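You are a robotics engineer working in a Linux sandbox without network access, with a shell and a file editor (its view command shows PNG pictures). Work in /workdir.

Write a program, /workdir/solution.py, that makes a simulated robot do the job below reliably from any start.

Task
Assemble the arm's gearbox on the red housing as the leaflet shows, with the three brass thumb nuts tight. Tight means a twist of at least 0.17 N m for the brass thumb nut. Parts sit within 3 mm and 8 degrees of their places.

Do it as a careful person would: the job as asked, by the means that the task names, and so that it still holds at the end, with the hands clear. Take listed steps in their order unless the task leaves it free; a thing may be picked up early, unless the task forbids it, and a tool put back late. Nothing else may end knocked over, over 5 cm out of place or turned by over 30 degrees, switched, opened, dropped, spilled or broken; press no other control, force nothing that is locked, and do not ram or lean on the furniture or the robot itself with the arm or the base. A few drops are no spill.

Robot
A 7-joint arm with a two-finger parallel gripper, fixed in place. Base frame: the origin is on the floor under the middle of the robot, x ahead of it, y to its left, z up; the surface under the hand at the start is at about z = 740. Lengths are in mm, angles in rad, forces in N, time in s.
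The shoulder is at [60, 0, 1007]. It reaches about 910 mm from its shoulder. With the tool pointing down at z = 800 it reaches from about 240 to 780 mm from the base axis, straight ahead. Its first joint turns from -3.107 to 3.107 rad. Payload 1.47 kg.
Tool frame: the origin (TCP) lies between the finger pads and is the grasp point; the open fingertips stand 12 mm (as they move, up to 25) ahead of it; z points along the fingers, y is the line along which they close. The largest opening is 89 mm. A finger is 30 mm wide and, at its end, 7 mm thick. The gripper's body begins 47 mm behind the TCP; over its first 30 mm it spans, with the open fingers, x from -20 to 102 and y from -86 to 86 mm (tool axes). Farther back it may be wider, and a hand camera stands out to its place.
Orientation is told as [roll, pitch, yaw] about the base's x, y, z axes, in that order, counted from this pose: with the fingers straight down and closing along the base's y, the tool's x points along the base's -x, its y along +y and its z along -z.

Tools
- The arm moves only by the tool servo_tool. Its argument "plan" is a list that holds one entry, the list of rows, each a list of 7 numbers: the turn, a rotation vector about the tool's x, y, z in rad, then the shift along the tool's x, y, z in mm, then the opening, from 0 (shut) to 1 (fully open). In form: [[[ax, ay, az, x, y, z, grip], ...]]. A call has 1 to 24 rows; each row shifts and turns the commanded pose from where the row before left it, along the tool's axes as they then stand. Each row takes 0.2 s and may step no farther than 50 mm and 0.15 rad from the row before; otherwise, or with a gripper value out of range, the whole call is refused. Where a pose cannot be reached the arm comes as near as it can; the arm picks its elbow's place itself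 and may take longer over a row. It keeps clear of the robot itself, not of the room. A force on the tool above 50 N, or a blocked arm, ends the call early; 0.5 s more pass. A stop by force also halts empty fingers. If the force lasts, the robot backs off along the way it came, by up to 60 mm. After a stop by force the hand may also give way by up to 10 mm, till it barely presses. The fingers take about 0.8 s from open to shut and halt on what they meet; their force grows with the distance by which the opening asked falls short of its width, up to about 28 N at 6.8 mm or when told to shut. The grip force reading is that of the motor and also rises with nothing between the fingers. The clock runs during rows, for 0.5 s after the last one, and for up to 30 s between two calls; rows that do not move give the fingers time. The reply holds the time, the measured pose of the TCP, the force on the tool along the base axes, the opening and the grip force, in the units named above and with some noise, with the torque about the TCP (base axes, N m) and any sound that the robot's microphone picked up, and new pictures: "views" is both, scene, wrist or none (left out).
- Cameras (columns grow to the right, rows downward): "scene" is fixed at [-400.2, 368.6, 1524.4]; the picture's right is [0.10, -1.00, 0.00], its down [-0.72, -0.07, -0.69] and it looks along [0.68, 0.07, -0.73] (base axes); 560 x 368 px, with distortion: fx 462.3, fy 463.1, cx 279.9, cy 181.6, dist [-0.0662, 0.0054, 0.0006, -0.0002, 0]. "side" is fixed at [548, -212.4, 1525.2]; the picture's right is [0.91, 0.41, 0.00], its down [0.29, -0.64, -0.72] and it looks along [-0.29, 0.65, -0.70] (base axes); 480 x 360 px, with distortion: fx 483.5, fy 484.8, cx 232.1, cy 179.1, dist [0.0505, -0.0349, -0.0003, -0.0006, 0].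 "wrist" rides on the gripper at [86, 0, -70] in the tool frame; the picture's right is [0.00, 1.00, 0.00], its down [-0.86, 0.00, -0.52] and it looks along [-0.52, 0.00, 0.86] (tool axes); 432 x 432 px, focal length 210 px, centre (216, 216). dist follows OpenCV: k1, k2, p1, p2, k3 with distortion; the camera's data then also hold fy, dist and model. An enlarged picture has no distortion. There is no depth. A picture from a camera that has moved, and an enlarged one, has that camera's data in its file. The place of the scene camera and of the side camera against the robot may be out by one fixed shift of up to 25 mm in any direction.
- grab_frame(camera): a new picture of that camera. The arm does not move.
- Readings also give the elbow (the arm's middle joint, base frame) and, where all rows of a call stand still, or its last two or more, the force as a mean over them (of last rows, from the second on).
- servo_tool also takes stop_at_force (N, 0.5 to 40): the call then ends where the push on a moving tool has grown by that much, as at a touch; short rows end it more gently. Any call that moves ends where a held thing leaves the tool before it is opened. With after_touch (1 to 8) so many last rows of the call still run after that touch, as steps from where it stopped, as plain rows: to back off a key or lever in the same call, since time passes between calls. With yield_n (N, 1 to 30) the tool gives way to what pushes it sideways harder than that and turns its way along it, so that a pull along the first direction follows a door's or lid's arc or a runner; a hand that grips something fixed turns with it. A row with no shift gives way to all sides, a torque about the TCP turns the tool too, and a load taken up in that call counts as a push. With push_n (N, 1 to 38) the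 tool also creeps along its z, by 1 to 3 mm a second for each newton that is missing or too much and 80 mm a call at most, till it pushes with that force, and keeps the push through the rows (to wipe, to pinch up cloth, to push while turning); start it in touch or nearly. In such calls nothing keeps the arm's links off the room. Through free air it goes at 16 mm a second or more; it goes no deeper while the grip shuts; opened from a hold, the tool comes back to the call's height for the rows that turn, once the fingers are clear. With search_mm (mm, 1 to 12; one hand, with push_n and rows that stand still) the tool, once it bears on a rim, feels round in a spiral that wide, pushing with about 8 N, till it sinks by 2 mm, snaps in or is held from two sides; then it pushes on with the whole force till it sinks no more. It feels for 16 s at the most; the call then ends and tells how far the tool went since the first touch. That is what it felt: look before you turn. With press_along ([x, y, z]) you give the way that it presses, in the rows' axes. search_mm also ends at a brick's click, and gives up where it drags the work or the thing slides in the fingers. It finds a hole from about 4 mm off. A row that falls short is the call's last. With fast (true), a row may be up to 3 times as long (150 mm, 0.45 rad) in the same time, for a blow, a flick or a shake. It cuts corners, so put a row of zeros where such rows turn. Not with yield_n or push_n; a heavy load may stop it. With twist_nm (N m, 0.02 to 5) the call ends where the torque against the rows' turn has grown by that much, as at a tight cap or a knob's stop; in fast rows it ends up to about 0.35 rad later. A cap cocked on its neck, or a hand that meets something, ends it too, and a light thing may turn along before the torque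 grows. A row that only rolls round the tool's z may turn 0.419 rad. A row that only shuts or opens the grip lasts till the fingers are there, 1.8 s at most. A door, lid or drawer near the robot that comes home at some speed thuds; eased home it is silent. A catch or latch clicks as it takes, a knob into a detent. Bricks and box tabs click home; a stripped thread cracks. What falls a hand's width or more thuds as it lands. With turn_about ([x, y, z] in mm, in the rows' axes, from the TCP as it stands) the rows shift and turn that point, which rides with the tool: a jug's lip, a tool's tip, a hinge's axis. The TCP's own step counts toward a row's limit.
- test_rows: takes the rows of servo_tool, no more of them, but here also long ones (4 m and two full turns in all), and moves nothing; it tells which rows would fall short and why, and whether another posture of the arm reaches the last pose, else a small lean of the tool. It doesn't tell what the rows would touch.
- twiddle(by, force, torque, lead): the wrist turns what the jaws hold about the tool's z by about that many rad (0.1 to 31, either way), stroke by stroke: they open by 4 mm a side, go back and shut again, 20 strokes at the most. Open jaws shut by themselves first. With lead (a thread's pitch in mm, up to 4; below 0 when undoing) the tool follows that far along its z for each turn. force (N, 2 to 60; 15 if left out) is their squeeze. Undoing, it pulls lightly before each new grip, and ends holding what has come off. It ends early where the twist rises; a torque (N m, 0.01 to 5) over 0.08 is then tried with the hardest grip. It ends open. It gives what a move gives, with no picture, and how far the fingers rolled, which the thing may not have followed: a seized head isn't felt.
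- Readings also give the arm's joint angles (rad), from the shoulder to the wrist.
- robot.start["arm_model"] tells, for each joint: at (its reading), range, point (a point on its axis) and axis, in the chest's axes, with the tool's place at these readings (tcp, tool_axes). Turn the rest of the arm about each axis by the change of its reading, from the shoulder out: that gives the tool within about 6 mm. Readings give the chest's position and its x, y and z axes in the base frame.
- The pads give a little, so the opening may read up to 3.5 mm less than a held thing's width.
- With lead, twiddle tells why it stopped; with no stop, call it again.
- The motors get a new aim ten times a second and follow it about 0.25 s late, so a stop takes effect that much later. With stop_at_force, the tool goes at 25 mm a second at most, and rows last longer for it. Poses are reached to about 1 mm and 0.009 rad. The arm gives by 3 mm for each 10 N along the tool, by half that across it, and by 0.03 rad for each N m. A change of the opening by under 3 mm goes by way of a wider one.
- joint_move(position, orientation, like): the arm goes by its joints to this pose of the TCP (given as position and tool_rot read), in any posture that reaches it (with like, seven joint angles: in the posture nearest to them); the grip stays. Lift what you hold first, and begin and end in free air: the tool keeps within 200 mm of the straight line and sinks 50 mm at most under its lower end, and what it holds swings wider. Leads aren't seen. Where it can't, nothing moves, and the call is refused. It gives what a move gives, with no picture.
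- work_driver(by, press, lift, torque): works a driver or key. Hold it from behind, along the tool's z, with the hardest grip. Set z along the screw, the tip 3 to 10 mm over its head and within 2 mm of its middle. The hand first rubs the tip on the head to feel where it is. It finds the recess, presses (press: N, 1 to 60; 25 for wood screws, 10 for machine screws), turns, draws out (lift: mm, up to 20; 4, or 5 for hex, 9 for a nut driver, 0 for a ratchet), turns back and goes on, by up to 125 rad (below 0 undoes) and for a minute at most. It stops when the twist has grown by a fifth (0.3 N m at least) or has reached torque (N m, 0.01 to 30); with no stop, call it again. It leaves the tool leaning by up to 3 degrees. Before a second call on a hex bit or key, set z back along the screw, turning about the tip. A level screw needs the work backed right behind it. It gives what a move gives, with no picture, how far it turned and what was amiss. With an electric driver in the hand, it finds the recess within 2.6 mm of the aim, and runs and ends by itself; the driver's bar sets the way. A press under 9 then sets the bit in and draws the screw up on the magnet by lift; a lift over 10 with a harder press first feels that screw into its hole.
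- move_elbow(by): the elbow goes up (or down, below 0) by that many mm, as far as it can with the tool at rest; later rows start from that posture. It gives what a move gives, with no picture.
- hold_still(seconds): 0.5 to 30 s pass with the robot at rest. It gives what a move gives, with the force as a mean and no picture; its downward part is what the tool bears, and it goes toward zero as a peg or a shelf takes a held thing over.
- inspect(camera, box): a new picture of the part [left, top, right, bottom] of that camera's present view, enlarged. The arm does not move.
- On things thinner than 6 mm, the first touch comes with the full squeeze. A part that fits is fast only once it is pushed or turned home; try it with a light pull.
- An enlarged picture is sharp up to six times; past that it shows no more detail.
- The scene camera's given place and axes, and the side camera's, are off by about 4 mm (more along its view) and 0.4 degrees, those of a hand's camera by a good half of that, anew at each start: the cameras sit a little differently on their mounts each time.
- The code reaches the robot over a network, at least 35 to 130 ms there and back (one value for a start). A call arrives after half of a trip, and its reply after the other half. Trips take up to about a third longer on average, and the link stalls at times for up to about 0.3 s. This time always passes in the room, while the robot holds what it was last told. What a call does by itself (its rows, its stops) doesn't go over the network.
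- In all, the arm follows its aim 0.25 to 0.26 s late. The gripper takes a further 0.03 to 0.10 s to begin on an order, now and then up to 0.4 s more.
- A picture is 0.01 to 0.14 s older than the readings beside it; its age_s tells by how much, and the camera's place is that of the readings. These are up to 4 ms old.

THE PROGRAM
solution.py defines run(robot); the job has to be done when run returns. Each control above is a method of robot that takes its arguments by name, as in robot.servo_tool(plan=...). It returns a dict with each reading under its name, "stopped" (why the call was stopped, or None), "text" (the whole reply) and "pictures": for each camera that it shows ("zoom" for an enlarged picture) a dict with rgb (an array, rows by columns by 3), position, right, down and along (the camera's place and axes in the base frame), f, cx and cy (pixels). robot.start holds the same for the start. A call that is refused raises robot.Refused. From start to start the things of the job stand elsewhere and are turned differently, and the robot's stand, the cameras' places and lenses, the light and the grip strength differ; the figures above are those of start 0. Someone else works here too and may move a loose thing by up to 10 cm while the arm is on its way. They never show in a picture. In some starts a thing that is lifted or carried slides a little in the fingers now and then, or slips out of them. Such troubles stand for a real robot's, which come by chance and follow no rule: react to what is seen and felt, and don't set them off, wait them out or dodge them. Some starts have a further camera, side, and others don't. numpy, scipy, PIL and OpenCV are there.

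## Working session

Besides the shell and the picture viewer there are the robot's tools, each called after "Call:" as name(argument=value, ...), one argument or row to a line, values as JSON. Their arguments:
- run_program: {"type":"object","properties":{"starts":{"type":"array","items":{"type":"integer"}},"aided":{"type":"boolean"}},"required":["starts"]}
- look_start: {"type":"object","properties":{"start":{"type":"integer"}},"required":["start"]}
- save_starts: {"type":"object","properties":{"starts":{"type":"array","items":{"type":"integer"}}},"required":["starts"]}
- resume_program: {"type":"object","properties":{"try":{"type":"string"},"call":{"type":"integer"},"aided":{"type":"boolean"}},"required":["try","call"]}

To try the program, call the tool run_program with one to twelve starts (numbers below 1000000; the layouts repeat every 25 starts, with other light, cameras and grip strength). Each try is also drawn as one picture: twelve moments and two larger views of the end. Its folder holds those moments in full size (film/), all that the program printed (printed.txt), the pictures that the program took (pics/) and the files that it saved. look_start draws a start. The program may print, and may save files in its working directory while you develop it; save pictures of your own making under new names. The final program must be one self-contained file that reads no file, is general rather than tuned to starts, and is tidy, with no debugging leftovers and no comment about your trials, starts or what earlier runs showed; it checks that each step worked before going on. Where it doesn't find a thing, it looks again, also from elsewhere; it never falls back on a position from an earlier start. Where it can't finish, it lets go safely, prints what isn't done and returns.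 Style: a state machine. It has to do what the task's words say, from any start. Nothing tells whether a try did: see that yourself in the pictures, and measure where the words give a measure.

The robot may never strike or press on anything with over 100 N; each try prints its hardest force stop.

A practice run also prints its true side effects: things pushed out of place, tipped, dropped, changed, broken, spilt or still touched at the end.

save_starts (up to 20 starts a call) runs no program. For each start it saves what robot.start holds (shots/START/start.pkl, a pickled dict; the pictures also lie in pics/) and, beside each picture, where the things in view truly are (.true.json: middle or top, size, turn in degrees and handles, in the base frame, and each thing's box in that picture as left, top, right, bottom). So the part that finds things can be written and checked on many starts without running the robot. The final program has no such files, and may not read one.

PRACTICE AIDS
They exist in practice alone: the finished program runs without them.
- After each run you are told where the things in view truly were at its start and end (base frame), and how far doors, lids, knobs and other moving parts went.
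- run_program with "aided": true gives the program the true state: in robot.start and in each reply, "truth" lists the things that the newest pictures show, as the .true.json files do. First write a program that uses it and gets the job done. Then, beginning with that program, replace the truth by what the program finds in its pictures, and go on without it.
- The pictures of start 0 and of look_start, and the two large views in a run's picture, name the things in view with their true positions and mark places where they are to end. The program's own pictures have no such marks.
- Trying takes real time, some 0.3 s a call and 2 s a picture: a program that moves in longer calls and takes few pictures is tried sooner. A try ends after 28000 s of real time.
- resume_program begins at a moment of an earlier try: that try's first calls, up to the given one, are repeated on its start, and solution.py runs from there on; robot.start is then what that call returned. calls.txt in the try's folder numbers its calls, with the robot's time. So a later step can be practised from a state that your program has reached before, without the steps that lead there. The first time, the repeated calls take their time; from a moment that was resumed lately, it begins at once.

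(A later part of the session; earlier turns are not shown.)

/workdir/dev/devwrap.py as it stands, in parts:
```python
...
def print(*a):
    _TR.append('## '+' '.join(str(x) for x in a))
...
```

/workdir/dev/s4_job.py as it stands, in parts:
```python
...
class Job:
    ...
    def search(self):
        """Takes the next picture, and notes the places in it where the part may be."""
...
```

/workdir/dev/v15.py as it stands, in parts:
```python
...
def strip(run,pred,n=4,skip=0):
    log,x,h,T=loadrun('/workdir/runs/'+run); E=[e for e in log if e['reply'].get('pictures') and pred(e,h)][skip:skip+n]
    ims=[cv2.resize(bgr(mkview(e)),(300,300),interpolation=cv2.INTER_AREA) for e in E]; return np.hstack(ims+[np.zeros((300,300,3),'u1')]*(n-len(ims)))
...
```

Call:
run_program(
  starts=[161,156,150,151,152,142,143],
)

```text
start 161: the program ran to its end; ended at 1204 s after 346 calls; force stops 0; side effects: none; picture: runs/038_start161/film.png
truly, at the start (base frame, mm): brass cam middle [496.0, 190.0, 746.0], turned 97.0 degrees; ball bearing middle [542.0, 107.0, 746.0], turned -87.0 degrees; lobed disc middle [309.0, -79.0, 749.0], turned -77.0 degrees; roller middle [464.0, 135.0, 750.0], turned 100.0 degrees; roller middle [321.0, 147.0, 750.0], turned 30.0 degrees; roller middle [539.0, 151.0, 750.0], turned -69.0 degrees; roller middle [368.0, 128.0, 750.0], turned -44.0 degrees; roller middle [307.0, 235.0, 750.0], turned -146.0 degrees; roller middle [230.0, 255.0, 750.0], turned 13.0 degrees; roller middle [488.0, 272.0, 750.0], turned 78.0 degrees; output flange middle [289.0, -269.0, 764.0], turned -30.0 degrees; spoked cover middle [473.0, -126.0, 748.0], turned -110.0 degrees; brass thumb nut middle [450.0, 181.0, 747.0], turned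 -41.0 degrees; brass thumb nut middle [351.0, 18.0, 747.0], turned -46.0 degrees; brass thumb nut middle [574.0, 248.0, 747.0], turned -54.0 degrees
truly, at the end (base frame, mm): brass cam middle [428.0, 47.0, 804.0], turned -87.0 degrees; ball bearing middle [428.0, 48.0, 804.0], turned -141.0 degrees; lobed disc middle [428.0, 48.0, 807.0], turned -32.0 degrees; roller middle [428.0, 4.0, 808.0], turned 104.0 degrees; roller middle [448.0, 92.0, 808.0], turned 41.0 degrees; roller middle [473.0, 60.0, 808.0], turned -127.0 degrees; roller middle [464.0, 21.0, 808.0], turned 174.0 degrees; roller middle [408.0, 92.0, 808.0], turned 121.0 degrees; roller middle [392.0, 21.0, 808.0], turned -131.0 degrees; roller middle [383.0, 60.0, 808.0], turned 56.0 degrees; output flange middle [428.0, 51.0, 824.0], turned 28.0 degrees; spoked cover middle [436.0, 51.0, 829.0], turned -90.0 degrees; brass thumb nut middle [489.0, 50.0, 833.0], turned -93.0 degrees; brass thumb nut middle [397.0, 103.0, 833.0], turned 8.0 degrees; brass thumb nut middle [398.0, -3.0, 833.0], turned -132.0 degrees
truly, parts that move: teal mailer left inner wall turns from 90 (shut) to 0 (open) degrees: -0 at the start, -0 to -0 on the way, -0 at the end

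start 156: the program ran to its end; ended at 1200 s after 570 calls; force stops 0; side effects: none; picture: runs/038_start156/film.png
truly, at the start (base frame, mm): brass cam middle [520.0, 522.0, 746.0], turned -114.0 degrees; ball bearing middle [472.0, 350.0, 746.0], turned 104.0 degrees; lobed disc middle [499.0, 66.0, 749.0], turned -26.0 degrees; roller middle [366.0, 281.0, 750.0], turned 119.0 degrees; roller middle [324.0, 323.0, 750.0], turned 114.0 degrees; roller middle [563.0, 258.0, 750.0], turned 105.0 degrees; roller middle [331.0, 364.0, 750.0], turned 180.0 degrees; roller middle [381.0, 195.0, 750.0], turned 34.0 degrees; roller middle [393.0, 238.0, 750.0], turned 16.0 degrees; roller middle [396.0, 504.0, 750.0], turned 95.0 degrees; output flange middle [320.0, -74.0, 764.0], turned -16.0 degrees; spoked cover middle [555.0, -126.0, 748.0], turned 78.0 degrees; brass thumb nut middle [389.0, 451.0, 747.0], turned 38.0 degrees; brass thumb nut middle [306.0, 513.0, 747.0], turned -87.0 degrees; brass thumb nut middle [573.0, 390.0, 747.0], turned -141.0 degrees
truly, at the end (base frame, mm): 
truly, parts that move: teal mailer left inner wall turns from 90 (shut) to 0 (open) degrees: -0 at the start, -0 to -0 on the way, -0 at the end; teal mailer left lid wing turns from 90 (shut) to 0 (open) degrees: 0 at the start, 0 to 0 on the way, 0 at the end; teal mailer tuck flap turns from 90 (shut) to 0 (open) degrees: -0 at the start, -0 to -0 on the way, -0 at the end; teal mailer left front ear turns from 90 (shut) to 0 (open) degrees: -0 at the start, -0 to -0 on the way, -0 at the end; teal mailer front wall turns from 90 (shut) to 0 (open) degrees: -0 at the start, -0 to -0 on the way, -0 at the end
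|PUT r62 a-73 cam:t1.5,z17,d70 |grip cam: it slipped out of the fi |begin_search cam: stopped in row 1: the he cam:t0.0,z6,d85 |set_down cam: it slipped out of the fi cam:t0.0,z6,d228 |locate cam: moved was cam:t0.0,z6,d203 |PUT r61 a-81 nut:t0.1,z13,d53 nut:t0.1,z13,d54 nut:t0.1,z13,d54 DOUBT |PUT r64 a-79 roller:t1.5,z8,d79 roller:t0.0,z10,d132 |PUT r59 a-82 roller:t0.0,z10,d92

start 150: the program ran to its end; ended at 878 s after 458 calls; force stops 0; side effects: gear roller on the floor; picture: runs/038_start150/film.png
truly, at the start (base frame, mm): brass cam middle [407.0, 456.0, 746.0], turned 179.0 degrees; ball bearing middle [218.0, 809.0, 746.0], turned -153.0 degrees; lobed disc middle [201.0, 387.0, 749.0], turned -58.0 degrees; roller middle [285.0, 325.0, 750.0], turned 87.0 degrees; roller middle [110.0, 562.0, 750.0], turned -140.0 degrees; roller middle [2.0, 534.0, 750.0], turned 69.0 degrees; roller middle [107.0, 491.0, 750.0], turned 129.0 degrees; roller middle [96.0, 388.0, 750.0], turned 36.0 degrees; roller middle [196.0, 662.0, 750.0], turned -154.0 degrees; roller middle [26.0, 596.0, 750.0], turned -93.0 degrees; output flange middle [337.0, 199.0, 764.0], turned -99.0 degrees; spoked cover middle [561.0, 309.0, 748.0], turned 66.0 degrees; brass thumb nut middle [287.0, 572.0, 747.0], turned 126.0 degrees; brass thumb nut middle [128.0, 652.0, 747.0], turned -21.0 degrees; brass thumb nut middle [188.0, 595.0, 747.0], turned 5.0 degrees; folded club t-shirt middle [-194.0, 743.0, 771.0], turned -44.0 degrees
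truly, at the end (base frame, mm): brass cam middle [269.0, 477.0, 804.0], turned -46.0 degrees; ball bearing middle [218.0, 809.0, 746.0], turned -153.0 degrees; lobed disc middle [201.0, 387.0, 749.0], turned -58.0 degrees; roller middle [351.0, 46.0, 8.0], turned 93.0 degrees; roller middle [252.0, 523.0, 808.0], turned -68.0 degrees; roller middle [2.0, 534.0, 750.0], turned 69.0 degrees; roller middle [300.0, 447.0, 808.0], turned 107.0 degrees; roller middle [96.0, 388.0, 750.0], turned 36.0 degrees; roller middle [196.0, 662.0, 750.0], turned -154.0 degrees; roller middle [26.0, 596.0, 750.0], turned -93.0 degrees; output flange middle [337.0, 199.0, 764.0], turned -99.0 degrees; spoked cover middle [561.0, 309.0, 748.0], turned 66.0 degrees; brass thumb nut middle [310.0, 523.0, 839.0], turned 160.0 degrees; brass thumb nut middle [128.0, 652.0, 747.0], turned -21.0 degrees; brass thumb nut middle [188.0, 595.0, 747.0], turned 5.0 degrees; folded club t-shirt middle [-194.0, 743.0, 771.0], turned -44.0 degrees
truly, parts that move: teal mailer left inner wall turns from 90 (shut) to 0 (open) degrees: -0 at the start, -0 to -0 on the way, -0 at the end; teal mailer left lid wing turns from 90 (shut) to 0 (open) degrees: 0 at the start, 0 to 0 on the way, 0 at the end; teal mailer left front ear turns from 90 (shut) to 0 (open) degrees: -0 at the start, -0 to -0 on the way, -0 at the end; teal mailer front wall turns from 90 (shut) to 0 (open) degrees: -0 at the start, -0 to -0 on the way, -0 at the end; teal mailer back wall turns from 90 (shut) to 0 (open) degrees: -0 at the start, -0 to -0 on the way, -0 at the end; teal mailer left wall top turns from 90 (shut) to 0 (open) degrees: -0 at the start, -0 to -0 on the way, -0 at the end; teal mailer left outer wall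 turns from 90 (shut) to 0 (open) degrees: -0 at the start, -0 to -0 on the way, -0 at the end
|under cam: it slipped out of the fi cam:t0.0,z6,d148 |PUT r63 a-78 nut:t1.7,z12,d73 |begin_search nut: the hand ended 87 mm fro |begin_search nut: the hand ended 48 mm fro |begin_search nut: the hand ended 27 mm fro nut:t0.0,z7,d130 |under roller: it slipped out of the roller:t1.6,z7,d247 |set_down roller: it slipped out of the DOUBT |PUT r61 a-82 roller:t0.0,z10,d89

start 151: the program ran to its end; ended at 232 s after 140 calls; force stops 0; side effects: none; picture: runs/038_start151/film.png
truly, at the start (base frame, mm): brass cam middle [527.0, 94.0, 746.0], turned -106.0 degrees; ball bearing middle [503.0, 168.0, 746.0], turned -97.0 degrees; lobed disc middle [534.0, -128.0, 749.0], turned 85.0 degrees; roller middle [480.0, 216.0, 750.0], turned 68.0 degrees; roller middle [685.0, 28.0, 750.0], turned 34.0 degrees; roller middle [402.0, -41.0, 750.0], turned 155.0 degrees; roller middle [652.0, 66.0, 750.0], turned 161.0 degrees; roller middle [630.0, 255.0, 750.0], turned 97.0 degrees; roller middle [510.0, 55.0, 750.0], turned -101.0 degrees; roller middle [710.0, 90.0, 750.0], turned -151.0 degrees; output flange middle [434.0, -233.0, 764.0], turned 166.0 degrees; spoked cover middle [683.0, -171.0, 748.0], turned -176.0 degrees; brass thumb nut middle [496.0, -10.0, 747.0], turned 11.0 degrees; brass thumb nut middle [571.0, 275.0, 747.0], turned 18.0 degrees; brass thumb nut middle [604.0, 209.0, 747.0], turned 76.0 degrees
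truly, at the end (base frame, mm): brass cam middle [578.0, -3.0, 804.0], turned -91.0 degrees; ball bearing middle [503.0, 168.0, 746.0], turned -97.0 degrees; lobed disc middle [534.0, -128.0, 749.0], turned 85.0 degrees; roller middle [480.0, 216.0, 750.0], turned 68.0 degrees; roller middle [578.0, -46.0, 808.0], turned 15.0 degrees; roller middle [402.0, -41.0, 750.0], turned 155.0 degrees; roller middle [598.0, 41.0, 808.0], turned 131.0 degrees; roller middle [630.0, 255.0, 750.0], turned 97.0 degrees; roller middle [469.0, 62.0, 750.0], turned -110.0 degrees; roller middle [710.0, 90.0, 750.0], turned -151.0 degrees; output flange middle [434.0, -233.0, 764.0], turned 166.0 degrees; spoked cover middle [683.0, -171.0, 748.0], turned -176.0 degrees; brass thumb nut middle [639.0, 0.0, 839.0], turned 1.0 degrees; brass thumb nut middle [571.0, 275.0, 747.0], turned 18.0 degrees; brass thumb nut middle [604.0, 209.0, 747.0], turned 76.0 degrees
truly, parts that move: teal mailer left inner wall turns from 90 (shut) to 0 (open) degrees: -0 at the start, -0 to -0 on the way, -0 at the end
noplace noplace |grip nut: the fingers did not clos nut:t0.0,z7,d150 noplace noplace

start 152: the program ran to its end; ended at 444 s after 227 calls; force stops 0; side effects: none; picture: runs/038_start152/film.png
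truly, at the start (base frame, mm): brass cam middle [180.0, 380.0, 746.0], turned 99.0 degrees; ball bearing middle [40.0, 539.0, 746.0], turned 149.0 degrees; lobed disc middle [312.0, 364.0, 749.0], turned 123.0 degrees; roller middle [103.0, 643.0, 750.0], turned -66.0 degrees; roller middle [258.0, 420.0, 750.0], turned 139.0 degrees; roller middle [119.0, 561.0, 750.0], turned -103.0 degrees; roller middle [218.0, 681.0, 750.0], turned 42.0 degrees; roller middle [89.0, 745.0, 750.0], turned 74.0 degrees; roller middle [-34.0, 625.0, 750.0], turned -73.0 degrees; roller middle [136.0, 494.0, 750.0], turned -150.0 degrees; output flange middle [364.0, 203.0, 764.0], turned 110.0 degrees; spoked cover middle [517.0, 413.0, 748.0], turned 132.0 degrees; brass thumb nut middle [227.0, 455.0, 747.0], turned -165.0 degrees; brass thumb nut middle [450.0, 491.0, 747.0], turned -15.0 degrees; brass thumb nut middle [181.0, 770.0, 747.0], turned 105.0 degrees; folded club t-shirt middle [-158.0, 779.0, 771.0], turned -44.0 degrees
truly, at the end (base frame, mm): brass cam middle [305.0, 513.0, 804.0], turned -47.0 degrees; ball bearing middle [40.0, 539.0, 746.0], turned 149.0 degrees; lobed disc middle [312.0, 364.0, 749.0], turned 123.0 degrees; roller middle [103.0, 643.0, 750.0], turned -66.0 degrees; roller middle [335.0, 482.0, 808.0], turned 123.0 degrees; roller middle [119.0, 561.0, 750.0], turned -103.0 degrees; roller middle [288.0, 558.0, 808.0], turned -133.0 degrees; roller middle [89.0, 745.0, 750.0], turned 74.0 degrees; roller middle [-34.0, 625.0, 750.0], turned -73.0 degrees; roller middle [136.0, 494.0, 750.0], turned -150.0 degrees; output flange middle [364.0, 203.0, 764.0], turned 110.0 degrees; spoked cover middle [517.0, 413.0, 748.0], turned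 132.0 degrees; brass thumb nut middle [227.0, 455.0, 747.0], turned -165.0 degrees; brass thumb nut middle [346.0, 558.0, 839.0], turned -140.0 degrees; brass thumb nut middle [181.0, 770.0, 747.0], turned 105.0 degrees; folded club t-shirt middle [-158.0, 779.0, 771.0], turned -44.0 degrees
truly, parts that move: teal mailer left inner wall turns from 90 (shut) to 0 (open) degrees: -0 at the start, -0 to -0 on the way, -0 at the end
noplace |PUT r58 a132 roller:t0.0,z10,d89 |PUT r59 a98 nut:t0.8,z15,d58 nut:t0.0,z7,d131 |under cam: it slipped out of the fi cam:t0.0,z6,d146

start 142: the program ran to its end; ended at 228 s after 129 calls; force stops 0; side effects: none; picture: runs/038_start142/film.png
truly, at the start (base frame, mm): brass cam middle [401.0, -650.0, 746.0], turned -117.0 degrees; ball bearing middle [372.0, -402.0, 746.0], turned -87.0 degrees; lobed disc middle [13.0, -401.0, 749.0], turned -144.0 degrees; roller middle [310.0, -536.0, 750.0], turned -56.0 degrees; roller middle [342.0, -696.0, 750.0], turned 57.0 degrees; roller middle [166.0, -686.0, 750.0], turned -105.0 degrees; roller middle [114.0, -704.0, 750.0], turned 161.0 degrees; roller middle [197.0, -633.0, 750.0], turned -158.0 degrees; roller middle [213.0, -678.0, 750.0], turned 39.0 degrees; roller middle [350.0, -446.0, 750.0], turned 125.0 degrees; output flange middle [-109.0, -376.0, 764.0], turned 36.0 degrees; spoked cover middle [-52.0, -582.0, 748.0], turned -41.0 degrees; brass thumb nut middle [69.0, -583.0, 747.0], turned 127.0 degrees; brass thumb nut middle [102.0, -359.0, 747.0], turned 94.0 degrees; brass thumb nut middle [184.0, -416.0, 747.0], turned 45.0 degrees
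truly, at the end (base frame, mm): brass cam middle [105.0, -502.0, 752.0], turned -81.0 degrees; ball bearing middle [372.0, -402.0, 746.0], turned -87.0 degrees; lobed disc middle [13.0, -401.0, 749.0], turned -144.0 degrees; roller middle [191.0, -548.0, 808.0], turned -67.0 degrees; roller middle [342.0, -696.0, 750.0], turned 57.0 degrees; roller middle [166.0, -686.0, 750.0], turned -105.0 degrees; roller middle [114.0, -704.0, 750.0], turned 161.0 degrees; roller middle [104.0, -528.0, 808.0], turned -163.0 degrees; roller middle [213.0, -678.0, 750.0], turned 39.0 degrees; roller middle [350.0, -446.0, 750.0], turned 125.0 degrees; output flange middle [-109.0, -376.0, 764.0], turned 36.0 degrees; spoked cover middle [-52.0, -582.0, 748.0], turned -41.0 degrees; brass thumb nut middle [150.0, -589.0, 839.0], turned -161.0 degrees; brass thumb nut middle [102.0, -359.0, 747.0], turned 94.0 degrees; brass thumb nut middle [184.0, -416.0, 747.0], turned 45.0 degrees; teal mailer left inner wall middle [-236.0, -439.0, 741.0], turned to -0.0 degrees (shut 90.0, open 0.0)
truly, parts that move: teal mailer left inner wall turns from 90 (shut) to 0 (open) degrees: -0 at the start, -0 to -0 on the way, -0 at the end
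## Not done, as the hand cannot get at the cam: cam
noplace noplace noplace |PUT r60 a-129 cam:t0.0,z12,d52

start 143: the program ran to its end; ended at 434 s after 245 calls; force stops 0; side effects: none; picture: runs/038_start143/film.png
truly, at the start (base frame, mm): brass cam middle [528.0, 139.0, 746.0], turned -77.0 degrees; ball bearing middle [445.0, 465.0, 746.0], turned 82.0 degrees; lobed disc middle [387.0, 90.0, 749.0], turned 14.0 degrees; roller middle [415.0, 401.0, 750.0], turned -116.0 degrees; roller middle [391.0, 437.0, 750.0], turned 107.0 degrees; roller middle [676.0, 285.0, 750.0], turned 67.0 degrees; roller middle [478.0, 322.0, 750.0], turned 7.0 degrees; roller middle [387.0, 267.0, 750.0], turned -47.0 degrees; roller middle [444.0, 511.0, 750.0], turned 170.0 degrees; roller middle [394.0, 497.0, 750.0], turned 3.0 degrees; output flange middle [645.0, 115.0, 764.0], turned -74.0 degrees; spoked cover middle [640.0, -60.0, 748.0], turned -129.0 degrees; brass thumb nut middle [580.0, 428.0, 747.0], turned 177.0 degrees; brass thumb nut middle [542.0, 358.0, 747.0], turned 146.0 degrees; brass thumb nut middle [609.0, 315.0, 747.0], turned -21.0 degrees
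truly, at the end (base frame, mm): brass cam middle [528.0, 247.0, 804.0], turned -91.0 degrees; ball bearing middle [445.0, 465.0, 746.0], turned 82.0 degrees; lobed disc middle [387.0, 90.0, 749.0], turned 14.0 degrees; roller middle [415.0, 401.0, 750.0], turned -116.0 degrees; roller middle [391.0, 437.0, 750.0], turned 107.0 degrees; roller middle [676.0, 285.0, 750.0], turned 67.0 degrees; roller middle [548.0, 291.0, 808.0], turned 5.0 degrees; roller middle [528.0, 204.0, 808.0], turned 147.0 degrees; roller middle [444.0, 511.0, 750.0], turned 170.0 degrees; roller middle [394.0, 497.0, 750.0], turned 3.0 degrees; output flange middle [645.0, 115.0, 764.0], turned -74.0 degrees; spoked cover middle [640.0, -60.0, 748.0], turned -129.0 degrees; brass thumb nut middle [580.0, 428.0, 747.0], turned 177.0 degrees; brass thumb nut middle [542.0, 358.0, 747.0], turned 146.0 degrees; brass thumb nut middle [589.0, 250.0, 839.0], turned -27.0 degrees
truly, parts that move: teal mailer left inner wall turns from 90 (shut) to 0 (open) degrees: -0 at the start, -0 to -0 on the way, -0 at the end
|grip cam: it slipped out of the fi |begin_search cam: stopped in row 1: the he cam:t0.0,z6,d111 |under cam: it slipped out of the fi cam:t0.0,z6,d118 |under roller: it slipped out of the roller:t1.6,z8,d160 roller:t0.0,z10,d129 noplace |PUT r58 a-88 roller:t0.0,z10,d89
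```

```bash
cd /workdir/dev; cat tr.sh; T=../runs/038_start150/trace.txt; n=$(grep -n "ended 87" $T | head -1 | cut -d: -f1); sed -n $((n-22)),$((n+22))p $T | sed -E "s/ T\[[^]]*\]//" | cut -c1-250
```

```text
#!/bin/bash
# tr.sh RUN : short view of a trace
grep '^##' /workdir/runs/$1*/trace.txt | sed 's/Grasp(pose=Pose(place=array.*lean=/lean=/; s/np.float64//g; s/stopped in row.*: it sank.*/sank/; s/^## //' | cut -c1-${2:-130}
104 184.5 servo 7  p[356.3, 569.3, 911.8] r[-0.002, -0.005, -1.717] F[0.0, 1.1, 0.8] w88.4/0.1 j3=-0.108 j7=-0.37 
105 inspect {'camera': 'wrist', 'box': [180, 206, 252, 278]} examine nut
106 187.1 servo 9  p[375.3, 344.7, 884.1] r[-0.001, 0.454, -1.318] F[-0.5, -0.5, -0.8] w88.4/0.1 j3=-0.061 j7=-1.639 
107 188.1 servo 2  p[373.5, 343.7, 880.8] r[-0.003, 0.443, -1.309] F[-0.1, 0.4, -0.5] w88.4/0.1 j3=-0.059 j7=-1.639 
108 inspect {'camera': 'wrist', 'box': [178, 79, 255, 156]} examine nut
==== take_up nut
==== grip nut
109 195.2 servo 1  p[373.6, 343.7, 880.3] r[-0.003, 0.443, -1.309] F[0.2, -0.1, -0.8] w36.8/0.1 j3=-0.058 j7=-1.641 mean force: [-0.11, 0.11, -0.13]
110 197.7 servo 9  p[388.0, 409.9, 880.7] r[-0.007, 0.948, -0.838] F[-0.5, 0.3, 0.4] w36.8/0.1 j3=-0.096 j7=-2.325 
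111 199.4 servo 5  p[388.4, 410.9, 809.2] r[-0.007, 0.948, -0.838] F[-0.3, -0.9, -0.4] w36.8/0.0 j3=-0.065 j7=-2.438 
112 204.2 servo 21 {'stop_at_force': 8} p[349.0, 453.2, 766.7] r[-0.007, 0.948, -0.838] F[0.3, 0.8, 0.9] w36.8/0.1 j3=-0.017 j7=-2.48 
113 205.4 servo 1  p[349.1, 453.5, 767.0] r[-0.005, 0.947, -0.836] F[0.2, -0.2, 0.8] w21.9/26.6 j3=-0.017 j7=-2.48 mean force: [0.35, 0.1, 0.56]
114 207.7 servo 8  p[390.9, 421.8, 791.6] r[-0.007, 0.948, -0.838] F[-0.4, 0.2, -1.0] w21.9/26.9 j3=-0.058 j7=-2.447 
115 208.7 servo 2  p[391.2, 424.5, 794.5] r[0.016, 0.95, -0.82] F[-0.1, -0.3, -1.1] w21.9/26.3 j3=-0.052 j7=-2.456 
==== set_down nut
116 213.5 servo 20  p[398.2, 446.9, 798.2] r[0.0, 0.003, -2.223] F[0.5, -0.1, -0.9] w21.9/27.0 j3=-0.613 j7=-0.297 
117 215.7 servo 8  p[398.0, 446.0, 797.6] r[0.002, -0.597, -2.22] F[-0.1, -0.2, 0.0] w21.9/27.0 j3=-0.478 j7=-0.152 
118 220.2 servo 18 {'stop_at_force': 4} p[397.7, 445.9, 769.3] r[0.002, -0.597, -2.22] F[-0.2, -0.5, -0.1] w21.9/27.0 j3=-0.466 j7=-0.152 stopped in row 18: the force on the tool changed by as much as was asked; the commanded pose now lies on the row
119 221.2 servo 1  p[397.6, 445.9, 769.3] r[0.002, -0.597, -2.22] F[-0.2, -1.1, -0.1] w36.1/0.1 j3=-0.466 j7=-0.152 mean force: [-0.05, -0.12, -0.01]
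120 223.0 servo 5  p[404.9, 456.3, 789.9] r[-0.005, -0.595, -2.217] F[-0.4, 1.0, 0.3] w36.1/0.1 j3=-0.312 j7=-0.073 
==== begin_search nut
121 224.0 servo 9  p[404.9, 456.1, 798.4] r[-0.003, -0.597, -2.217] F[0.2, -0.6, 0.3] w36.1/0.0 j3=-0.305 j7=-0.066 out of reach, approached as far as the arm can: row 2 (row 2: the arm is stretched; short by 18.0 mm and 0.0 rad)
## nut: the hand ended 87 mm from its aim
==== recover nut
122 225.7 hold_  {'seconds': 1.0} p[404.8, 455.9, 798.2] r[-0.003, -0.597, -2.217] F[-0.2, -1.0, 1.1] w36.1/0.1 j3=-0.305 j7=-0.068 mean force: [0.11, 0.12, 0.25]
==== begin_search nut
123 227.5 servo 9  p[404.0, 454.3, 839.2] r[0.002, -0.59, -2.22] F[0.5, 0.5, -0.4] w36.1/0.1 j3=-0.204 j7=-0.044 out of reach, approached as far as the arm can: row 4 (row 4: the arm is stretched; short by 9.0 mm and 0.0 rad)
## nut: the hand ended 48 mm from its aim
==== recover nut
124 229.1 hold_  {'seconds': 1.0} p[403.9, 454.2, 839.0] r[0.004, -0.59, -2.22] F[0.2, -0.2, -0.6] w36.1/0.0 j3=-0.204 j7=-0.044 mean force: [0.19, 0.17, 0.02]
==== begin_search nut
125 230.3 servo 8  p[402.5, 452.5, 859.9] r[0.002, -0.586, -2.22] F[1.1, -0.1, 0.0] w36.1/0.0 j3=-0.061 j7=-0.014 out of reach, approached as far as the arm can: row 3 (row 3: the arm is stretched; short by 14.0 mm and 0.0 rad)
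## nut: the hand ended 27 mm from its aim
==== recover nut
126 232.0 hold_  {'seconds': 1.0} p[402.7, 452.4, 860.2] r[0.002, -0.586, -2.22] F[0.2, 0.3, -0.5] w36.1/0.1 j3=-0.063 j7=-0.014 mean force: [-0.18, -0.22, -0.19]
==== begin_search nut
127 233.3 servo 7  p[401.6, 450.8, 876.6] r[-0.005, -0.579, -2.217] F[-0.4, -0.2, 0.5] w36.1/0.0 j3=0.002 j7=-0.002 out of reach, approached as far as the arm can: row 3 (row 3: the arm is stretched; short by 6.0 mm and 0.0 rad)
128 234.7 servo 4  p[393.9, 440.0, 882.4] r[0.002, -0.588, -2.22] F[-0.2, -0.2, 0.1] w36.1/0.1 j3=-0.002 j7=0.0 
129 236.0 servo 1  p[394.0, 440.1, 882.4] r[0.002, -0.586, -2.22] F[1.0, -0.3, 0.0] w88.8/0.1 j3=-0.002 j7=0.0 mean force: [0.1, -0.04, 0.03]
==== search nut
130 238.6 servo 10  p[350.1, 384.8, 937.8] r[0.002, 0.298, -2.218] F[0.1, -0.5, 0.8] w88.8/0.1 j3=0.014 j7=0.003 
131 inspect {'camera': 'wrist', 'box': [97, 28, 333, 264]} search nut
==== examine nut
132 242.9 servo 13  p[443.0, 419.6, 910.8] r[0.003, -0.003, 2.86] F[-0.3, 1.1, 0.0] w88.8/0.1 j3=-0.033 j7=1.103 
133 inspect {'camera': 'wrist', 'box': [178, 176, 250, 248]} examine nut
```

```bash
cd /workdir/dev && T=../runs/038_start156/trace.txt; grep -n "^##\|==== take_up\|==== make_room\|==== weigh\|==== set_down\|==== grip" $T | cut -c1-100 | sed -n 12,60p; python3 - <<'E'
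import re,numpy as np
for s in (161,):
    tag=''
    for l in open(f'/workdir/runs/038_start{s}/trace.txt'):
        if l.startswith('===='): tag=l.strip()
        m=re.search(r' F\[([^]]*)\]',l)
        if m and np.linalg.norm([float(x) for x in m[1].split(',')])>22: print(tag,l[:230].strip())
E
```

```text
163:==== grip cam
171:## cam: it is not where it was
188:==== take_up cam
193:==== grip cam
223:==== grip nut
236:## PUT [513.16 149.7  761.46]
273:==== take_up nut
274:==== grip nut
275:==== make_room nut
280:==== grip disc
287:==== set_down disc
312:==== take_up nut
313:==== grip nut
314:==== make_room nut
319:==== grip disc
326:==== set_down disc
364:==== take_up nut
365:==== grip nut
366:==== make_room nut
371:==== grip disc
378:==== set_down disc
592:==== weigh_doubts nut
598:==== grip nut
624:==== grip roller
637:## PUT [518.45 144.68 761.97]
656:==== take_up roller
657:==== grip roller
664:==== set_down roller
687:==== take_up roller
692:==== grip roller
718:==== grip roller
731:## PUT [516.14 144.27 762.24]
751:==== take_up roller
756:==== grip roller
```

```bash
cd /workdir/dev && T=../runs/038_start150/trace.txt; n=$(grep -n "==== set_down roller" $T | head -1 | cut -d: -f1); sed -n $((n-8)),$((n+5))p $T | sed -E "s/ T\[[^]]*\]//" | cut -c1-220; grep -n " 289.1 s\| 271.7 s\| 521.7 s\| 772.4 s" ../runs/037_start161/calls.txt; grep -v "^[0-9]* inspect\|^====\|^##" ../runs/038_start161/trace.txt | sed -E 's/.*j7=[-0-9.]+ ?//; s/mean force: [^|]*//; s/[0-9.]+/N/g' | sort | uniq -c | sort -rn | cut -c1-260 | head -20
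cat > /workdir/solution.py <<'E'
def run(robot):
    r = robot.start
    print(r.get("time_s"), r.get("position"), r.get("wrist_force"), r.get("grip_width"), r.get("stopped"))
E
```

```text
==== take_up roller
==== grip roller
187 342.6 servo 1  p[-24.9, 416.3, 912.0] r[0.0, 0.004, -0.293] F[-0.4, 0.5, 0.9] w29.1/0.1 j3=-0.262 j7=-1.059 mean force: [-0.25, 0.05, -0.08]
188 347.6 servo 22  p[39.8, 406.4, 882.7] r[0.0, -0.152, -2.716] F[-0.1, 0.2, -0.2] w29.1/0.1 j3=-0.208 j7=1.031 
189 349.3 servo 5  p[40.5, 405.1, 802.1] r[0.002, -0.15, -2.716] F[-0.3, 0.3, 0.5] w29.1/0.1 j3=-0.3 j7=0.922 
190 352.1 servo 11 {'stop_at_force': 8} p[39.9, 405.9, 768.8] r[0.0, -0.15, -2.716] F[-0.6, 0.8, 0.1] w29.1/0.1 j3=-0.264 j7=0.86 
191 353.4 servo 1  p[39.9, 405.8, 768.8] r[0.0, -0.15, -2.716] F[-0.2, -1.2, 1.2] w15.5/26.8 j3=-0.265 j7=0.86 mean force: [0.04, 0.04, 0.13]
192 355.0 servo 5  p[40.7, 405.8, 794.6] r[0.0, -0.152, -2.716] F[0.3, 0.0, -0.7] w15.5/26.6 j3=-0.279 j7=0.909 
==== set_down roller
193 360.9 servo 24  p[200.6, 346.5, 798.4] r[-0.003, -0.004, -0.379] F[0.4, 0.2, -0.5] w0.0/21.3 j3=-0.283 j7=-1.578 heard: thud | stopped in row 24: the held thing left the tool; the commanded pose is now the measured o
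## roller: it slipped out of the fingers
==== recover roller
194 362.5 hold_  {'seconds': 1.0} p[200.6, 346.5, 798.4] r[-0.003, -0.004, -0.379] F[0.4, 0.0, 0.1] w0.0/21.6 j3=-0.283 j7=-1.578 mean force: [-0.16, 0.03, 0.17]
==== begin_search roller
154:154 271.7 s servo_tool
158:158 289.1 s servo_tool
298:298 521.7 s servo_tool
328:328 772.4 s servo_tool
    227 
     15 | fingers rolled: N | strokes: N | stopped: the twist at the wrist rose to the torque asked for
     10 stopped in row N: the force on the tool changed by as much as was asked; the commanded pose now lies on the row's line, as far along as the tool got
      5 | fingers rolled: N | strokes: N
      1 | the tool went since the first touch: [-N, N, -N] | stopped in row N: it sank and bears again, or is held from two sides; the commanded pose is now the measured one
      1 | the tool went since the first touch: [-N, -N, -N] | stopped in row N: it sank and bears again, or is held from two sides; the commanded pose is now the measured one
      1 N grab_frame {'camera': 'wrist'} measure_leaflet 
      1 N grab_frame {'camera': 'wrist'} find_housing 
```

Call:
resume_program(
  try="037_start161",
  call=160,
)

```text
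start 161: the program ran to its end; ended at 292 s after 0 calls; force stops 1, the hardest at 63 N; side effects: none; picture: runs/039_start161/film.png
truly, at the start (base frame, mm): brass cam middle [496.0, 190.0, 746.0], turned 97.0 degrees; ball bearing middle [542.0, 107.0, 746.0], turned -87.0 degrees; lobed disc middle [309.0, -79.0, 749.0], turned -77.0 degrees; roller middle [464.0, 135.0, 750.0], turned 100.0 degrees; roller middle [321.0, 147.0, 750.0], turned 30.0 degrees; roller middle [539.0, 151.0, 750.0], turned -69.0 degrees; roller middle [368.0, 128.0, 750.0], turned -44.0 degrees; roller middle [307.0, 235.0, 750.0], turned -146.0 degrees; roller middle [230.0, 255.0, 750.0], turned 13.0 degrees; roller middle [488.0, 272.0, 750.0], turned 78.0 degrees; output flange middle [289.0, -269.0, 764.0], turned -30.0 degrees; spoked cover middle [473.0, -126.0, 748.0], turned -110.0 degrees; brass thumb nut middle [450.0, 181.0, 747.0], turned -41.0 degrees; brass thumb nut middle [351.0, 18.0, 747.0], turned -46.0 degrees; brass thumb nut middle [574.0, 248.0, 747.0], turned -54.0 degrees
truly, at the end (base frame, mm): brass cam middle [428.0, 47.0, 804.0], turned -90.0 degrees; ball bearing middle [428.0, 47.0, 804.0], turned -119.0 degrees; lobed disc middle [428.0, 48.0, 807.0], turned 30.0 degrees; roller middle [428.0, 4.0, 808.0], turned 103.0 degrees; roller middle [321.0, 147.0, 750.0], turned 30.0 degrees; roller middle [539.0, 151.0, 750.0], turned -69.0 degrees; roller middle [464.0, 22.0, 808.0], turned 173.0 degrees; roller middle [307.0, 235.0, 750.0], turned -146.0 degrees; roller middle [230.0, 255.0, 750.0], turned 13.0 degrees; roller middle [488.0, 272.0, 750.0], turned 78.0 degrees; output flange middle [289.0, -269.0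, 764.0], turned -30.0 degrees; spoked cover middle [473.0, -126.0, 748.0], turned -110.0 degrees; brass thumb nut middle [450.0, 181.0, 747.0], turned -41.0 degrees; brass thumb nut middle [351.0, 18.0, 747.0], turned -46.0 degrees; brass thumb nut middle [574.0, 248.0, 747.0], turned -54.0 degrees; leaflet middle [749.0, 84.0, 873.0], turned -88.0 degrees
truly, parts that move: teal mailer left inner wall turns from 90 (shut) to 0 (open) degrees: -0 at the start, -0 to -0 on the way, -0 at the end
292.0 [463.5, 24.3, 886.5] [0.1, -1.0, -0.1] 23.3 None
```

Call:
resume_program(
  try="037_start161",
  call=158,
)

```text
start 161: the program ran to its end; ended at 289 s after 0 calls; force stops 1, the hardest at 63 N; side effects: gear disc is still touched; gear roller is still touched; picture: runs/040_start161/film.png
truly, at the start (base frame, mm): brass cam middle [496.0, 190.0, 746.0], turned 97.0 degrees; ball bearing middle [542.0, 107.0, 746.0], turned -87.0 degrees; lobed disc middle [309.0, -79.0, 749.0], turned -77.0 degrees; roller middle [464.0, 135.0, 750.0], turned 100.0 degrees; roller middle [321.0, 147.0, 750.0], turned 30.0 degrees; roller middle [539.0, 151.0, 750.0], turned -69.0 degrees; roller middle [368.0, 128.0, 750.0], turned -44.0 degrees; roller middle [307.0, 235.0, 750.0], turned -146.0 degrees; roller middle [230.0, 255.0, 750.0], turned 13.0 degrees; roller middle [488.0, 272.0, 750.0], turned 78.0 degrees; output flange middle [289.0, -269.0, 764.0], turned -30.0 degrees; spoked cover middle [473.0, -126.0, 748.0], turned -110.0 degrees; brass thumb nut middle [450.0, 181.0, 747.0], turned -41.0 degrees; brass thumb nut middle [351.0, 18.0, 747.0], turned -46.0 degrees; brass thumb nut middle [574.0, 248.0, 747.0], turned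 -54.0 degrees
truly, at the end (base frame, mm): brass cam middle [428.0, 47.0, 804.0], turned -90.0 degrees; ball bearing middle [428.0, 47.0, 804.0], turned -119.0 degrees; lobed disc middle [428.0, 48.0, 807.0], turned 30.0 degrees; roller middle [428.0, 4.0, 808.0], turned 103.0 degrees; roller middle [321.0, 147.0, 750.0], turned 30.0 degrees; roller middle [539.0, 151.0, 750.0], turned -69.0 degrees; roller middle [464.0, 22.0, 808.0], turned 172.0 degrees; roller middle [307.0, 235.0, 750.0], turned -146.0 degrees; roller middle [230.0, 255.0, 750.0], turned 13.0 degrees; roller middle [488.0, 272.0, 750.0], turned 78.0 degrees; output flange middle [289.0, -269.0, 764.0], turned -30.0 degrees; spoked cover middle [473.0, -126.0, 748.0], turned -110.0 degrees; brass thumb nut middle [450.0, 181.0, 747.0], turned -41.0 degrees; brass thumb nut middle [351.0, 18.0, 747.0], turned -46.0 degrees; brass thumb nut middle [574.0, 248.0, 747.0], turned -54.0 degrees; leaflet middle [749.0, 84.0, 873.0], turned -88.0 degrees
truly, parts that move: teal mailer left inner wall turns from 90 (shut) to 0 (open) degrees: -0 at the start, -0 to -0 on the way, -0 at the end
289.1 [462.9, 22.5, 831.2] [-0.6, -1.9, 0.5] 15.8 stopped in row 5: it sank and bears again, or is held from two sides; the commanded pose is now the measured one
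```

Call:
resume_program(
  try="037_start161",
  call=117,
)

```text
start 161: the program ran to its end; ended at 202 s after 0 calls; force stops 1, the hardest at 63 N; side effects: gear disc is still touched; picture: runs/041_start161/film.png
truly, at the start (base frame, mm): brass cam middle [496.0, 190.0, 746.0], turned 97.0 degrees; ball bearing middle [542.0, 107.0, 746.0], turned -87.0 degrees; lobed disc middle [309.0, -79.0, 749.0], turned -77.0 degrees; roller middle [464.0, 135.0, 750.0], turned 100.0 degrees; roller middle [321.0, 147.0, 750.0], turned 30.0 degrees; roller middle [539.0, 151.0, 750.0], turned -69.0 degrees; roller middle [368.0, 128.0, 750.0], turned -44.0 degrees; roller middle [307.0, 235.0, 750.0], turned -146.0 degrees; roller middle [230.0, 255.0, 750.0], turned 13.0 degrees; roller middle [488.0, 272.0, 750.0], turned 78.0 degrees; output flange middle [289.0, -269.0, 764.0], turned -30.0 degrees; spoked cover middle [473.0, -126.0, 748.0], turned -110.0 degrees; brass thumb nut middle [450.0, 181.0, 747.0], turned -41.0 degrees; brass thumb nut middle [351.0, 18.0, 747.0], turned -46.0 degrees; brass thumb nut middle [574.0, 248.0, 747.0], turned -54.0 degrees
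truly, at the end (base frame, mm): brass cam middle [428.0, 47.0, 804.0], turned -90.0 degrees; ball bearing middle [428.0, 48.0, 804.0], turned -120.0 degrees; lobed disc middle [428.0, 48.0, 836.0], turned 30.0 degrees; roller middle [464.0, 135.0, 750.0], turned 100.0 degrees; roller middle [321.0, 147.0, 750.0], turned 30.0 degrees; roller middle [539.0, 151.0, 750.0], turned -69.0 degrees; roller middle [368.0, 128.0, 750.0], turned -44.0 degrees; roller middle [307.0, 235.0, 750.0], turned -146.0 degrees; roller middle [230.0, 255.0, 750.0], turned 13.0 degrees; roller middle [488.0, 272.0, 750.0], turned 78.0 degrees; output flange middle [289.0, -269.0, 764.0], turned -30.0 degrees; spoked cover middle [473.0, -126.0, 748.0], turned -110.0 degrees; brass thumb nut middle [450.0, 181.0, 747.0], turned -41.0 degrees; brass thumb nut middle [351.0, 18.0, 747.0], turned -46.0 degrees; brass thumb nut middle [574.0, 248.0, 747.0], turned -54.0 degrees; leaflet middle [749.0, 84.0, 873.0], turned -88.0 degrees
truly, parts that move: teal mailer left inner wall turns from 90 (shut) to 0 (open) degrees: -0 at the start, -0 to -0 on the way, -0 at the end
201.5 [427.6, 44.4, 859.0] [-0.9, 0.3, -0.5] 39.8 None
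```

```bash
cd /workdir/dev && cat ../runs/037_start161/calls.txt | sed -n 1,70p | awk '{printf "%s:%s:%s ",$1,$2,substr($4,1,1)}'; echo; sed -n '/==== carry cam/,/==== locate bearing/p' ../runs/038_start161/trace.txt | sed -E "s/ T\[[^]]*\]//" | cut -c1-220; sed -n '/==== carry disc/,/==== release disc/p' ../runs/038_start161/trace.txt | sed -E "s/ T\[[^]]*\]//" | cut -c1-220; grep -B1 -A1 " joint " ../runs/038_start161/trace.txt | sed -E "s/ T\[[^]]*\]//; s/'like'[^}]*//" | cut -c1-220
```

```text
1:5.6:s 2:6.8:s 3:7.0:g 4:9.1:s 5:10.1:s 6:10.3:i 7:13.3:s 8:13.5:i 9:16.3:s 10:16.5:i 11:19.9:s 12:20.1:i 13:23.7:s 14:23.9:i 15:27.1:s 16:27.3:i 17:30.1:s 18:30.3:i 19:30.7:i 20:33.6:s 21:34.6:s 22:34.8:g 23:38.1:s 24:38.3:i 25:41.4:s 26:42.5:s 27:42.6:i 28:45.6:s 29:45.7:i 30:48.7:s 31:48.9:i 32:51.8:s 33:52.9:s 34:53.0:i 35:56.2:s 36:57.2:s 37:57.4:i 38:60.3:s 39:61.3:s 40:61.4:i 41:64.8:s 42:65.0:i 43:67.3:s 44:69.7:s 45:69.9:i 46:71.6:s 47:73.3:s 48:73.4:i 49:76.1:s 50:77.3:s 51:79.0:s 52:84.5:s 53:91.2:s 54:91.4:i 55:94.6:s 56:96.1:s 57:98.2:s 58:98.3:i 59:103.8:s 60:105.0:s 61:107.7:j 62:107.8:i 63:108.0:i 64:109.2:s 65:112.1:s 66:113.1:s 67:114.9:j 68:115.0:i 69:117.8:s 70:119.4:s 
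==== carry cam
50 82.2 servo 24  p[472.6, 144.8, 794.6] r[-0.004, 0.002, 0.836] F[-0.3, -0.1, 0.5] w19.8/28.0 j3=0.009 j7=2.651 
51 88.9 servo 23  p[428.2, 48.5, 856.0] r[-0.002, -0.002, 0.271] F[0.1, 0.2, -0.4] w19.8/28.1 j3=-1.796 j7=2.388 
==== check_hold cam
52 inspect {'camera': 'wrist', 'box': [175, 229, 248, 302]} check_hold cam
==== insert cam
53 92.3 servo 13 {'stop_at_force': 10} p[428.3, 47.6, 827.6] r[-0.004, -0.003, 0.269] F[0.6, -2.4, 6.8] w19.8/27.7 j3=-1.677 j7=2.365 
==== release cam
54 93.8 servo 1  p[428.2, 47.7, 827.6] r[-0.003, -0.004, 0.267] F[-0.4, -0.8, -0.5] w27.9/0.0 j3=-1.677 j7=2.365 mean force: [-0.15, -0.23, 0.24]
55 95.9 servo 7  p[426.3, 49.0, 886.9] r[-0.003, -0.004, 0.267] F[0.1, -0.4, -0.2] w27.9/0.0 j3=-1.908 j7=2.398 
==== check_height cam
56 inspect {'camera': 'wrist', 'box': [174, 175, 246, 247]} check_height cam
==== check_turn cam
57 101.6 servo 24  p[348.0, 38.6, 899.6] r[0.003, 0.004, 3.089] F[-0.2, 0.4, -0.4] w27.9/0.0 j3=-2.484 j7=-0.197 
58 102.8 servo 3  p[343.4, 37.7, 900.9] r[0.002, 0.002, -3.018] F[0.5, 0.1, -0.1] w27.9/0.1 j3=-2.478 j7=-0.393 
59 106.7 joint  {'position': [343.4, 37.7, 900.9], 'orientation': [0.002, 0.002, -3.018], 'like': [0.12876794060992372, 0.716, 0.0, 2.737, 0.0, 1.056, 0.002166446352724255]} p[343.6, 37.7, 901.3] r[0.005, -0.002, -3.016]
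60 inspect {'camera': 'wrist', 'box': [170, 38, 257, 125]} check_turn cam
==== check_cam cam
61 inspect {'camera': 'wrist', 'box': [173, 48, 245, 120]} check_cam cam
==== end_step cam
==== choose cam
==== locate bearing
==== carry disc
87 152.6 servo 24  p[429.1, 47.8, 874.9] r[0.002, -0.002, -2.632] F[-1.0, 0.3, 0.0] w39.7/27.4 j3=-0.164 j7=-0.346 
88 154.0 servo 4  p[429.7, 47.0, 860.2] r[0.002, -0.002, -2.632] F[-0.3, 0.1, 0.4] w39.7/28.0 j3=-0.168 j7=-0.353 
==== check_hold disc
89 inspect {'camera': 'wrist', 'box': [115, 158, 308, 351]} check_hold disc
==== insert disc
90 157.4 servo 13 {'stop_at_force': 10} p[429.6, 46.4, 830.7] r[-0.002, 0.0, -2.632] F[-1.6, -1.4, 5.8] w39.7/27.6 j3=-0.171 j7=-0.37 
==== square_cam disc
91 158.7 servo 3 {'stop_at_force': 15} p[429.7, 46.5, 830.7] r[0.0, 0.002, -2.632] F[-0.6, -0.3, 5.2] w39.7/28.0 j3=-0.171 j7=-0.368 
92 159.9 servo 3 {'stop_at_force': 15} p[429.4, 46.4, 830.7] r[0.0, 0.0, -2.632] F[-1.2, 0.4, 2.8] w39.7/28.0 j3=-0.171 j7=-0.368 
93 161.2 servo 3 {'stop_at_force': 15} p[428.8, 46.4, 831.9] r[0.001, -0.001, -2.632] F[0.1, -0.1, 0.1] w39.7/27.7 j3=-0.169 j7=-0.363 
94 166.6 servo 24  p[428.8, 49.3, 834.0] r[0.005, -0.009, -2.636] F[1.2, -7.7, -1.2] w39.7/27.6 j3=-0.161 j7=-0.34 
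95 170.8 servo 18  p[430.3, 47.6, 831.6] r[0.0, -0.002, -2.632] F[-0.7, -0.1, 0.1] w39.7/27.3 j3=-0.166 j7=-0.363 
96 172.3 servo 4 {'stop_at_force': 10} p[430.6, 47.4, 830.8] r[0.0, 0.0, -2.632] F[-0.1, -1.0, 0.6] w39.7/27.6 j3=-0.166 j7=-0.365 
==== release disc
58 102.8 servo 3  p[343.4, 37.7, 900.9] r[0.002, 0.002, -3.018] F[0.5, 0.1, -0.1] w27.9/0.1 j3=-2.478 j7=-0.393 
59 106.7 joint  {'position': [343.4, 37.7, 900.9], 'orientation': [0.002, 0.002, -3.018], } p[343.6, 37.7, 901.3] r[0.005, -0.002, -3.016] F[-0.6, -0.1, 0.0] w27.9/0.1 j3=0.007 j7=0.01 
60 inspect {'camera': 'wrist', 'box': [170, 38, 257, 125]} check_turn cam
--
224 386.4 servo 2  p[288.8, -269.0, 881.3] r[0.005, -0.002, 2.272] F[0.0, -0.1, 0.2] w43.5/0.0 j3=-0.735 j7=0.255 
225 388.1 joint  {'position': [288.8, -269.0, 881.3], 'orientation': [0.005, -0.002, 2.272], } p[289.0, -269.0, 881.4] r[0.005, -0.005, 2.272] F[0.4, 0.1, -0.7] w43.5/0.0 j3=0.042 j7=-0.002 
226 389.8 servo 5  p[290.5, -268.1, 833.2] r[0.002, 0.004, 2.274] F[-0.1, -0.5, -0.6] w43.5/0.0 j3=0.035 j7=0.003 
--
262 445.0 servo 5  p[450.9, 181.8, 884.4] r[0.0, -0.002, -2.61] F[0.1, 0.1, 0.2] w40.4/0.1 j3=0.628 j7=-0.108 
263 446.6 joint  {'position': [450.9, 181.8, 884.4], 'orientation': [0.0, -0.002, -2.61], } p[451.1, 181.8, 884.2] r[0.0, -0.002, -2.61] F[0.0, -0.4, -0.6] w40.4/0.0 j3=0.628 j7=-0.108 
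264 448.2 servo 5  p[449.7, 181.5, 800.6] r[0.0, -0.002, -2.61] F[0.0, 0.5, 0.4] w40.4/0.1 j3=0.586 j7=0.042 
--
287 687.4 servo 1  p[342.8, 16.0, 881.9] r[-0.005, 0.003, 0.401] F[-0.1, -0.6, -0.3] w40.0/0.1 j3=0.654 j7=2.424 mean force: [-0.15, -0.28, -0.31]
288 688.9 joint  {'position': [342.8, 16.0, 881.9], 'orientation': [-0.005, 0.003, 0.401], } p[343.0, 15.7, 881.6] r[-0.005, 0.004, 0.4] F[0.9, -1.3, 0.0] w40.0/0.0 j3=0.042 j7=2.784 
289 690.5 servo 5  p[343.2, 14.2, 800.6] r[0.003, -0.002, 0.401] F[0.0, 0.8, 0.8] w40.0/0.0 j3=0.052 j7=2.761 
```

Call:
resume_program(
  try="037_start161",
  call=61,
)

```text
start 161: the program ran to its end; ended at 108 s after 0 calls; force stops 1, the hardest at 63 N; side effects: none; picture: runs/042_start161/film.png
truly, at the start (base frame, mm): brass cam middle [496.0, 190.0, 746.0], turned 97.0 degrees; ball bearing middle [542.0, 107.0, 746.0], turned -87.0 degrees; lobed disc middle [309.0, -79.0, 749.0], turned -77.0 degrees; roller middle [464.0, 135.0, 750.0], turned 100.0 degrees; roller middle [321.0, 147.0, 750.0], turned 30.0 degrees; roller middle [539.0, 151.0, 750.0], turned -69.0 degrees; roller middle [368.0, 128.0, 750.0], turned -44.0 degrees; roller middle [307.0, 235.0, 750.0], turned -146.0 degrees; roller middle [230.0, 255.0, 750.0], turned 13.0 degrees; roller middle [488.0, 272.0, 750.0], turned 78.0 degrees; output flange middle [289.0, -269.0, 764.0], turned -30.0 degrees; spoked cover middle [473.0, -126.0, 748.0], turned -110.0 degrees; brass thumb nut middle [450.0, 181.0, 747.0], turned -41.0 degrees; brass thumb nut middle [351.0, 18.0, 747.0], turned -46.0 degrees; brass thumb nut middle [574.0, 248.0, 747.0], turned -54.0 degrees
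truly, at the end (base frame, mm): brass cam middle [428.0, 47.0, 804.0], turned -91.0 degrees; ball bearing middle [542.0, 107.0, 746.0], turned -87.0 degrees; lobed disc middle [309.0, -79.0, 749.0], turned -77.0 degrees; roller middle [464.0, 135.0, 750.0], turned 100.0 degrees; roller middle [321.0, 147.0, 750.0], turned 30.0 degrees; roller middle [539.0, 151.0, 750.0], turned -69.0 degrees; roller middle [368.0, 128.0, 750.0], turned -44.0 degrees; roller middle [307.0, 235.0, 750.0], turned -146.0 degrees; roller middle [230.0, 255.0, 750.0], turned 13.0 degrees; roller middle [488.0, 272.0, 750.0], turned 78.0 degrees; output flange middle [289.0, -269.0, 764.0], turned -30.0 degrees; spoked cover middle [473.0, -126.0, 748.0], turned -110.0 degrees; brass thumb nut middle [450.0, 181.0, 747.0], turned -41.0 degrees; brass thumb nut middle [351.0, 18.0, 747.0], turned -46.0 degrees; brass thumb nut middle [574.0, 248.0, 747.0], turned -54.0 degrees; teal mailer left inner wall middle [339.0, -336.0, 741.0], turned to -0.0 degrees (shut 90.0, open 0.0)
truly, parts that move: teal mailer left inner wall turns from 90 (shut) to 0 (open) degrees: -0 at the start, -0 to -0 on the way, -0 at the end
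107.7 [295.7, 45.1, 852.5] [-0.3, -1.4, 0.1] 27.7 the force on the tool passed its limit at 63 N (the readings are from after the stop); the commanded pose is now the measured one
```

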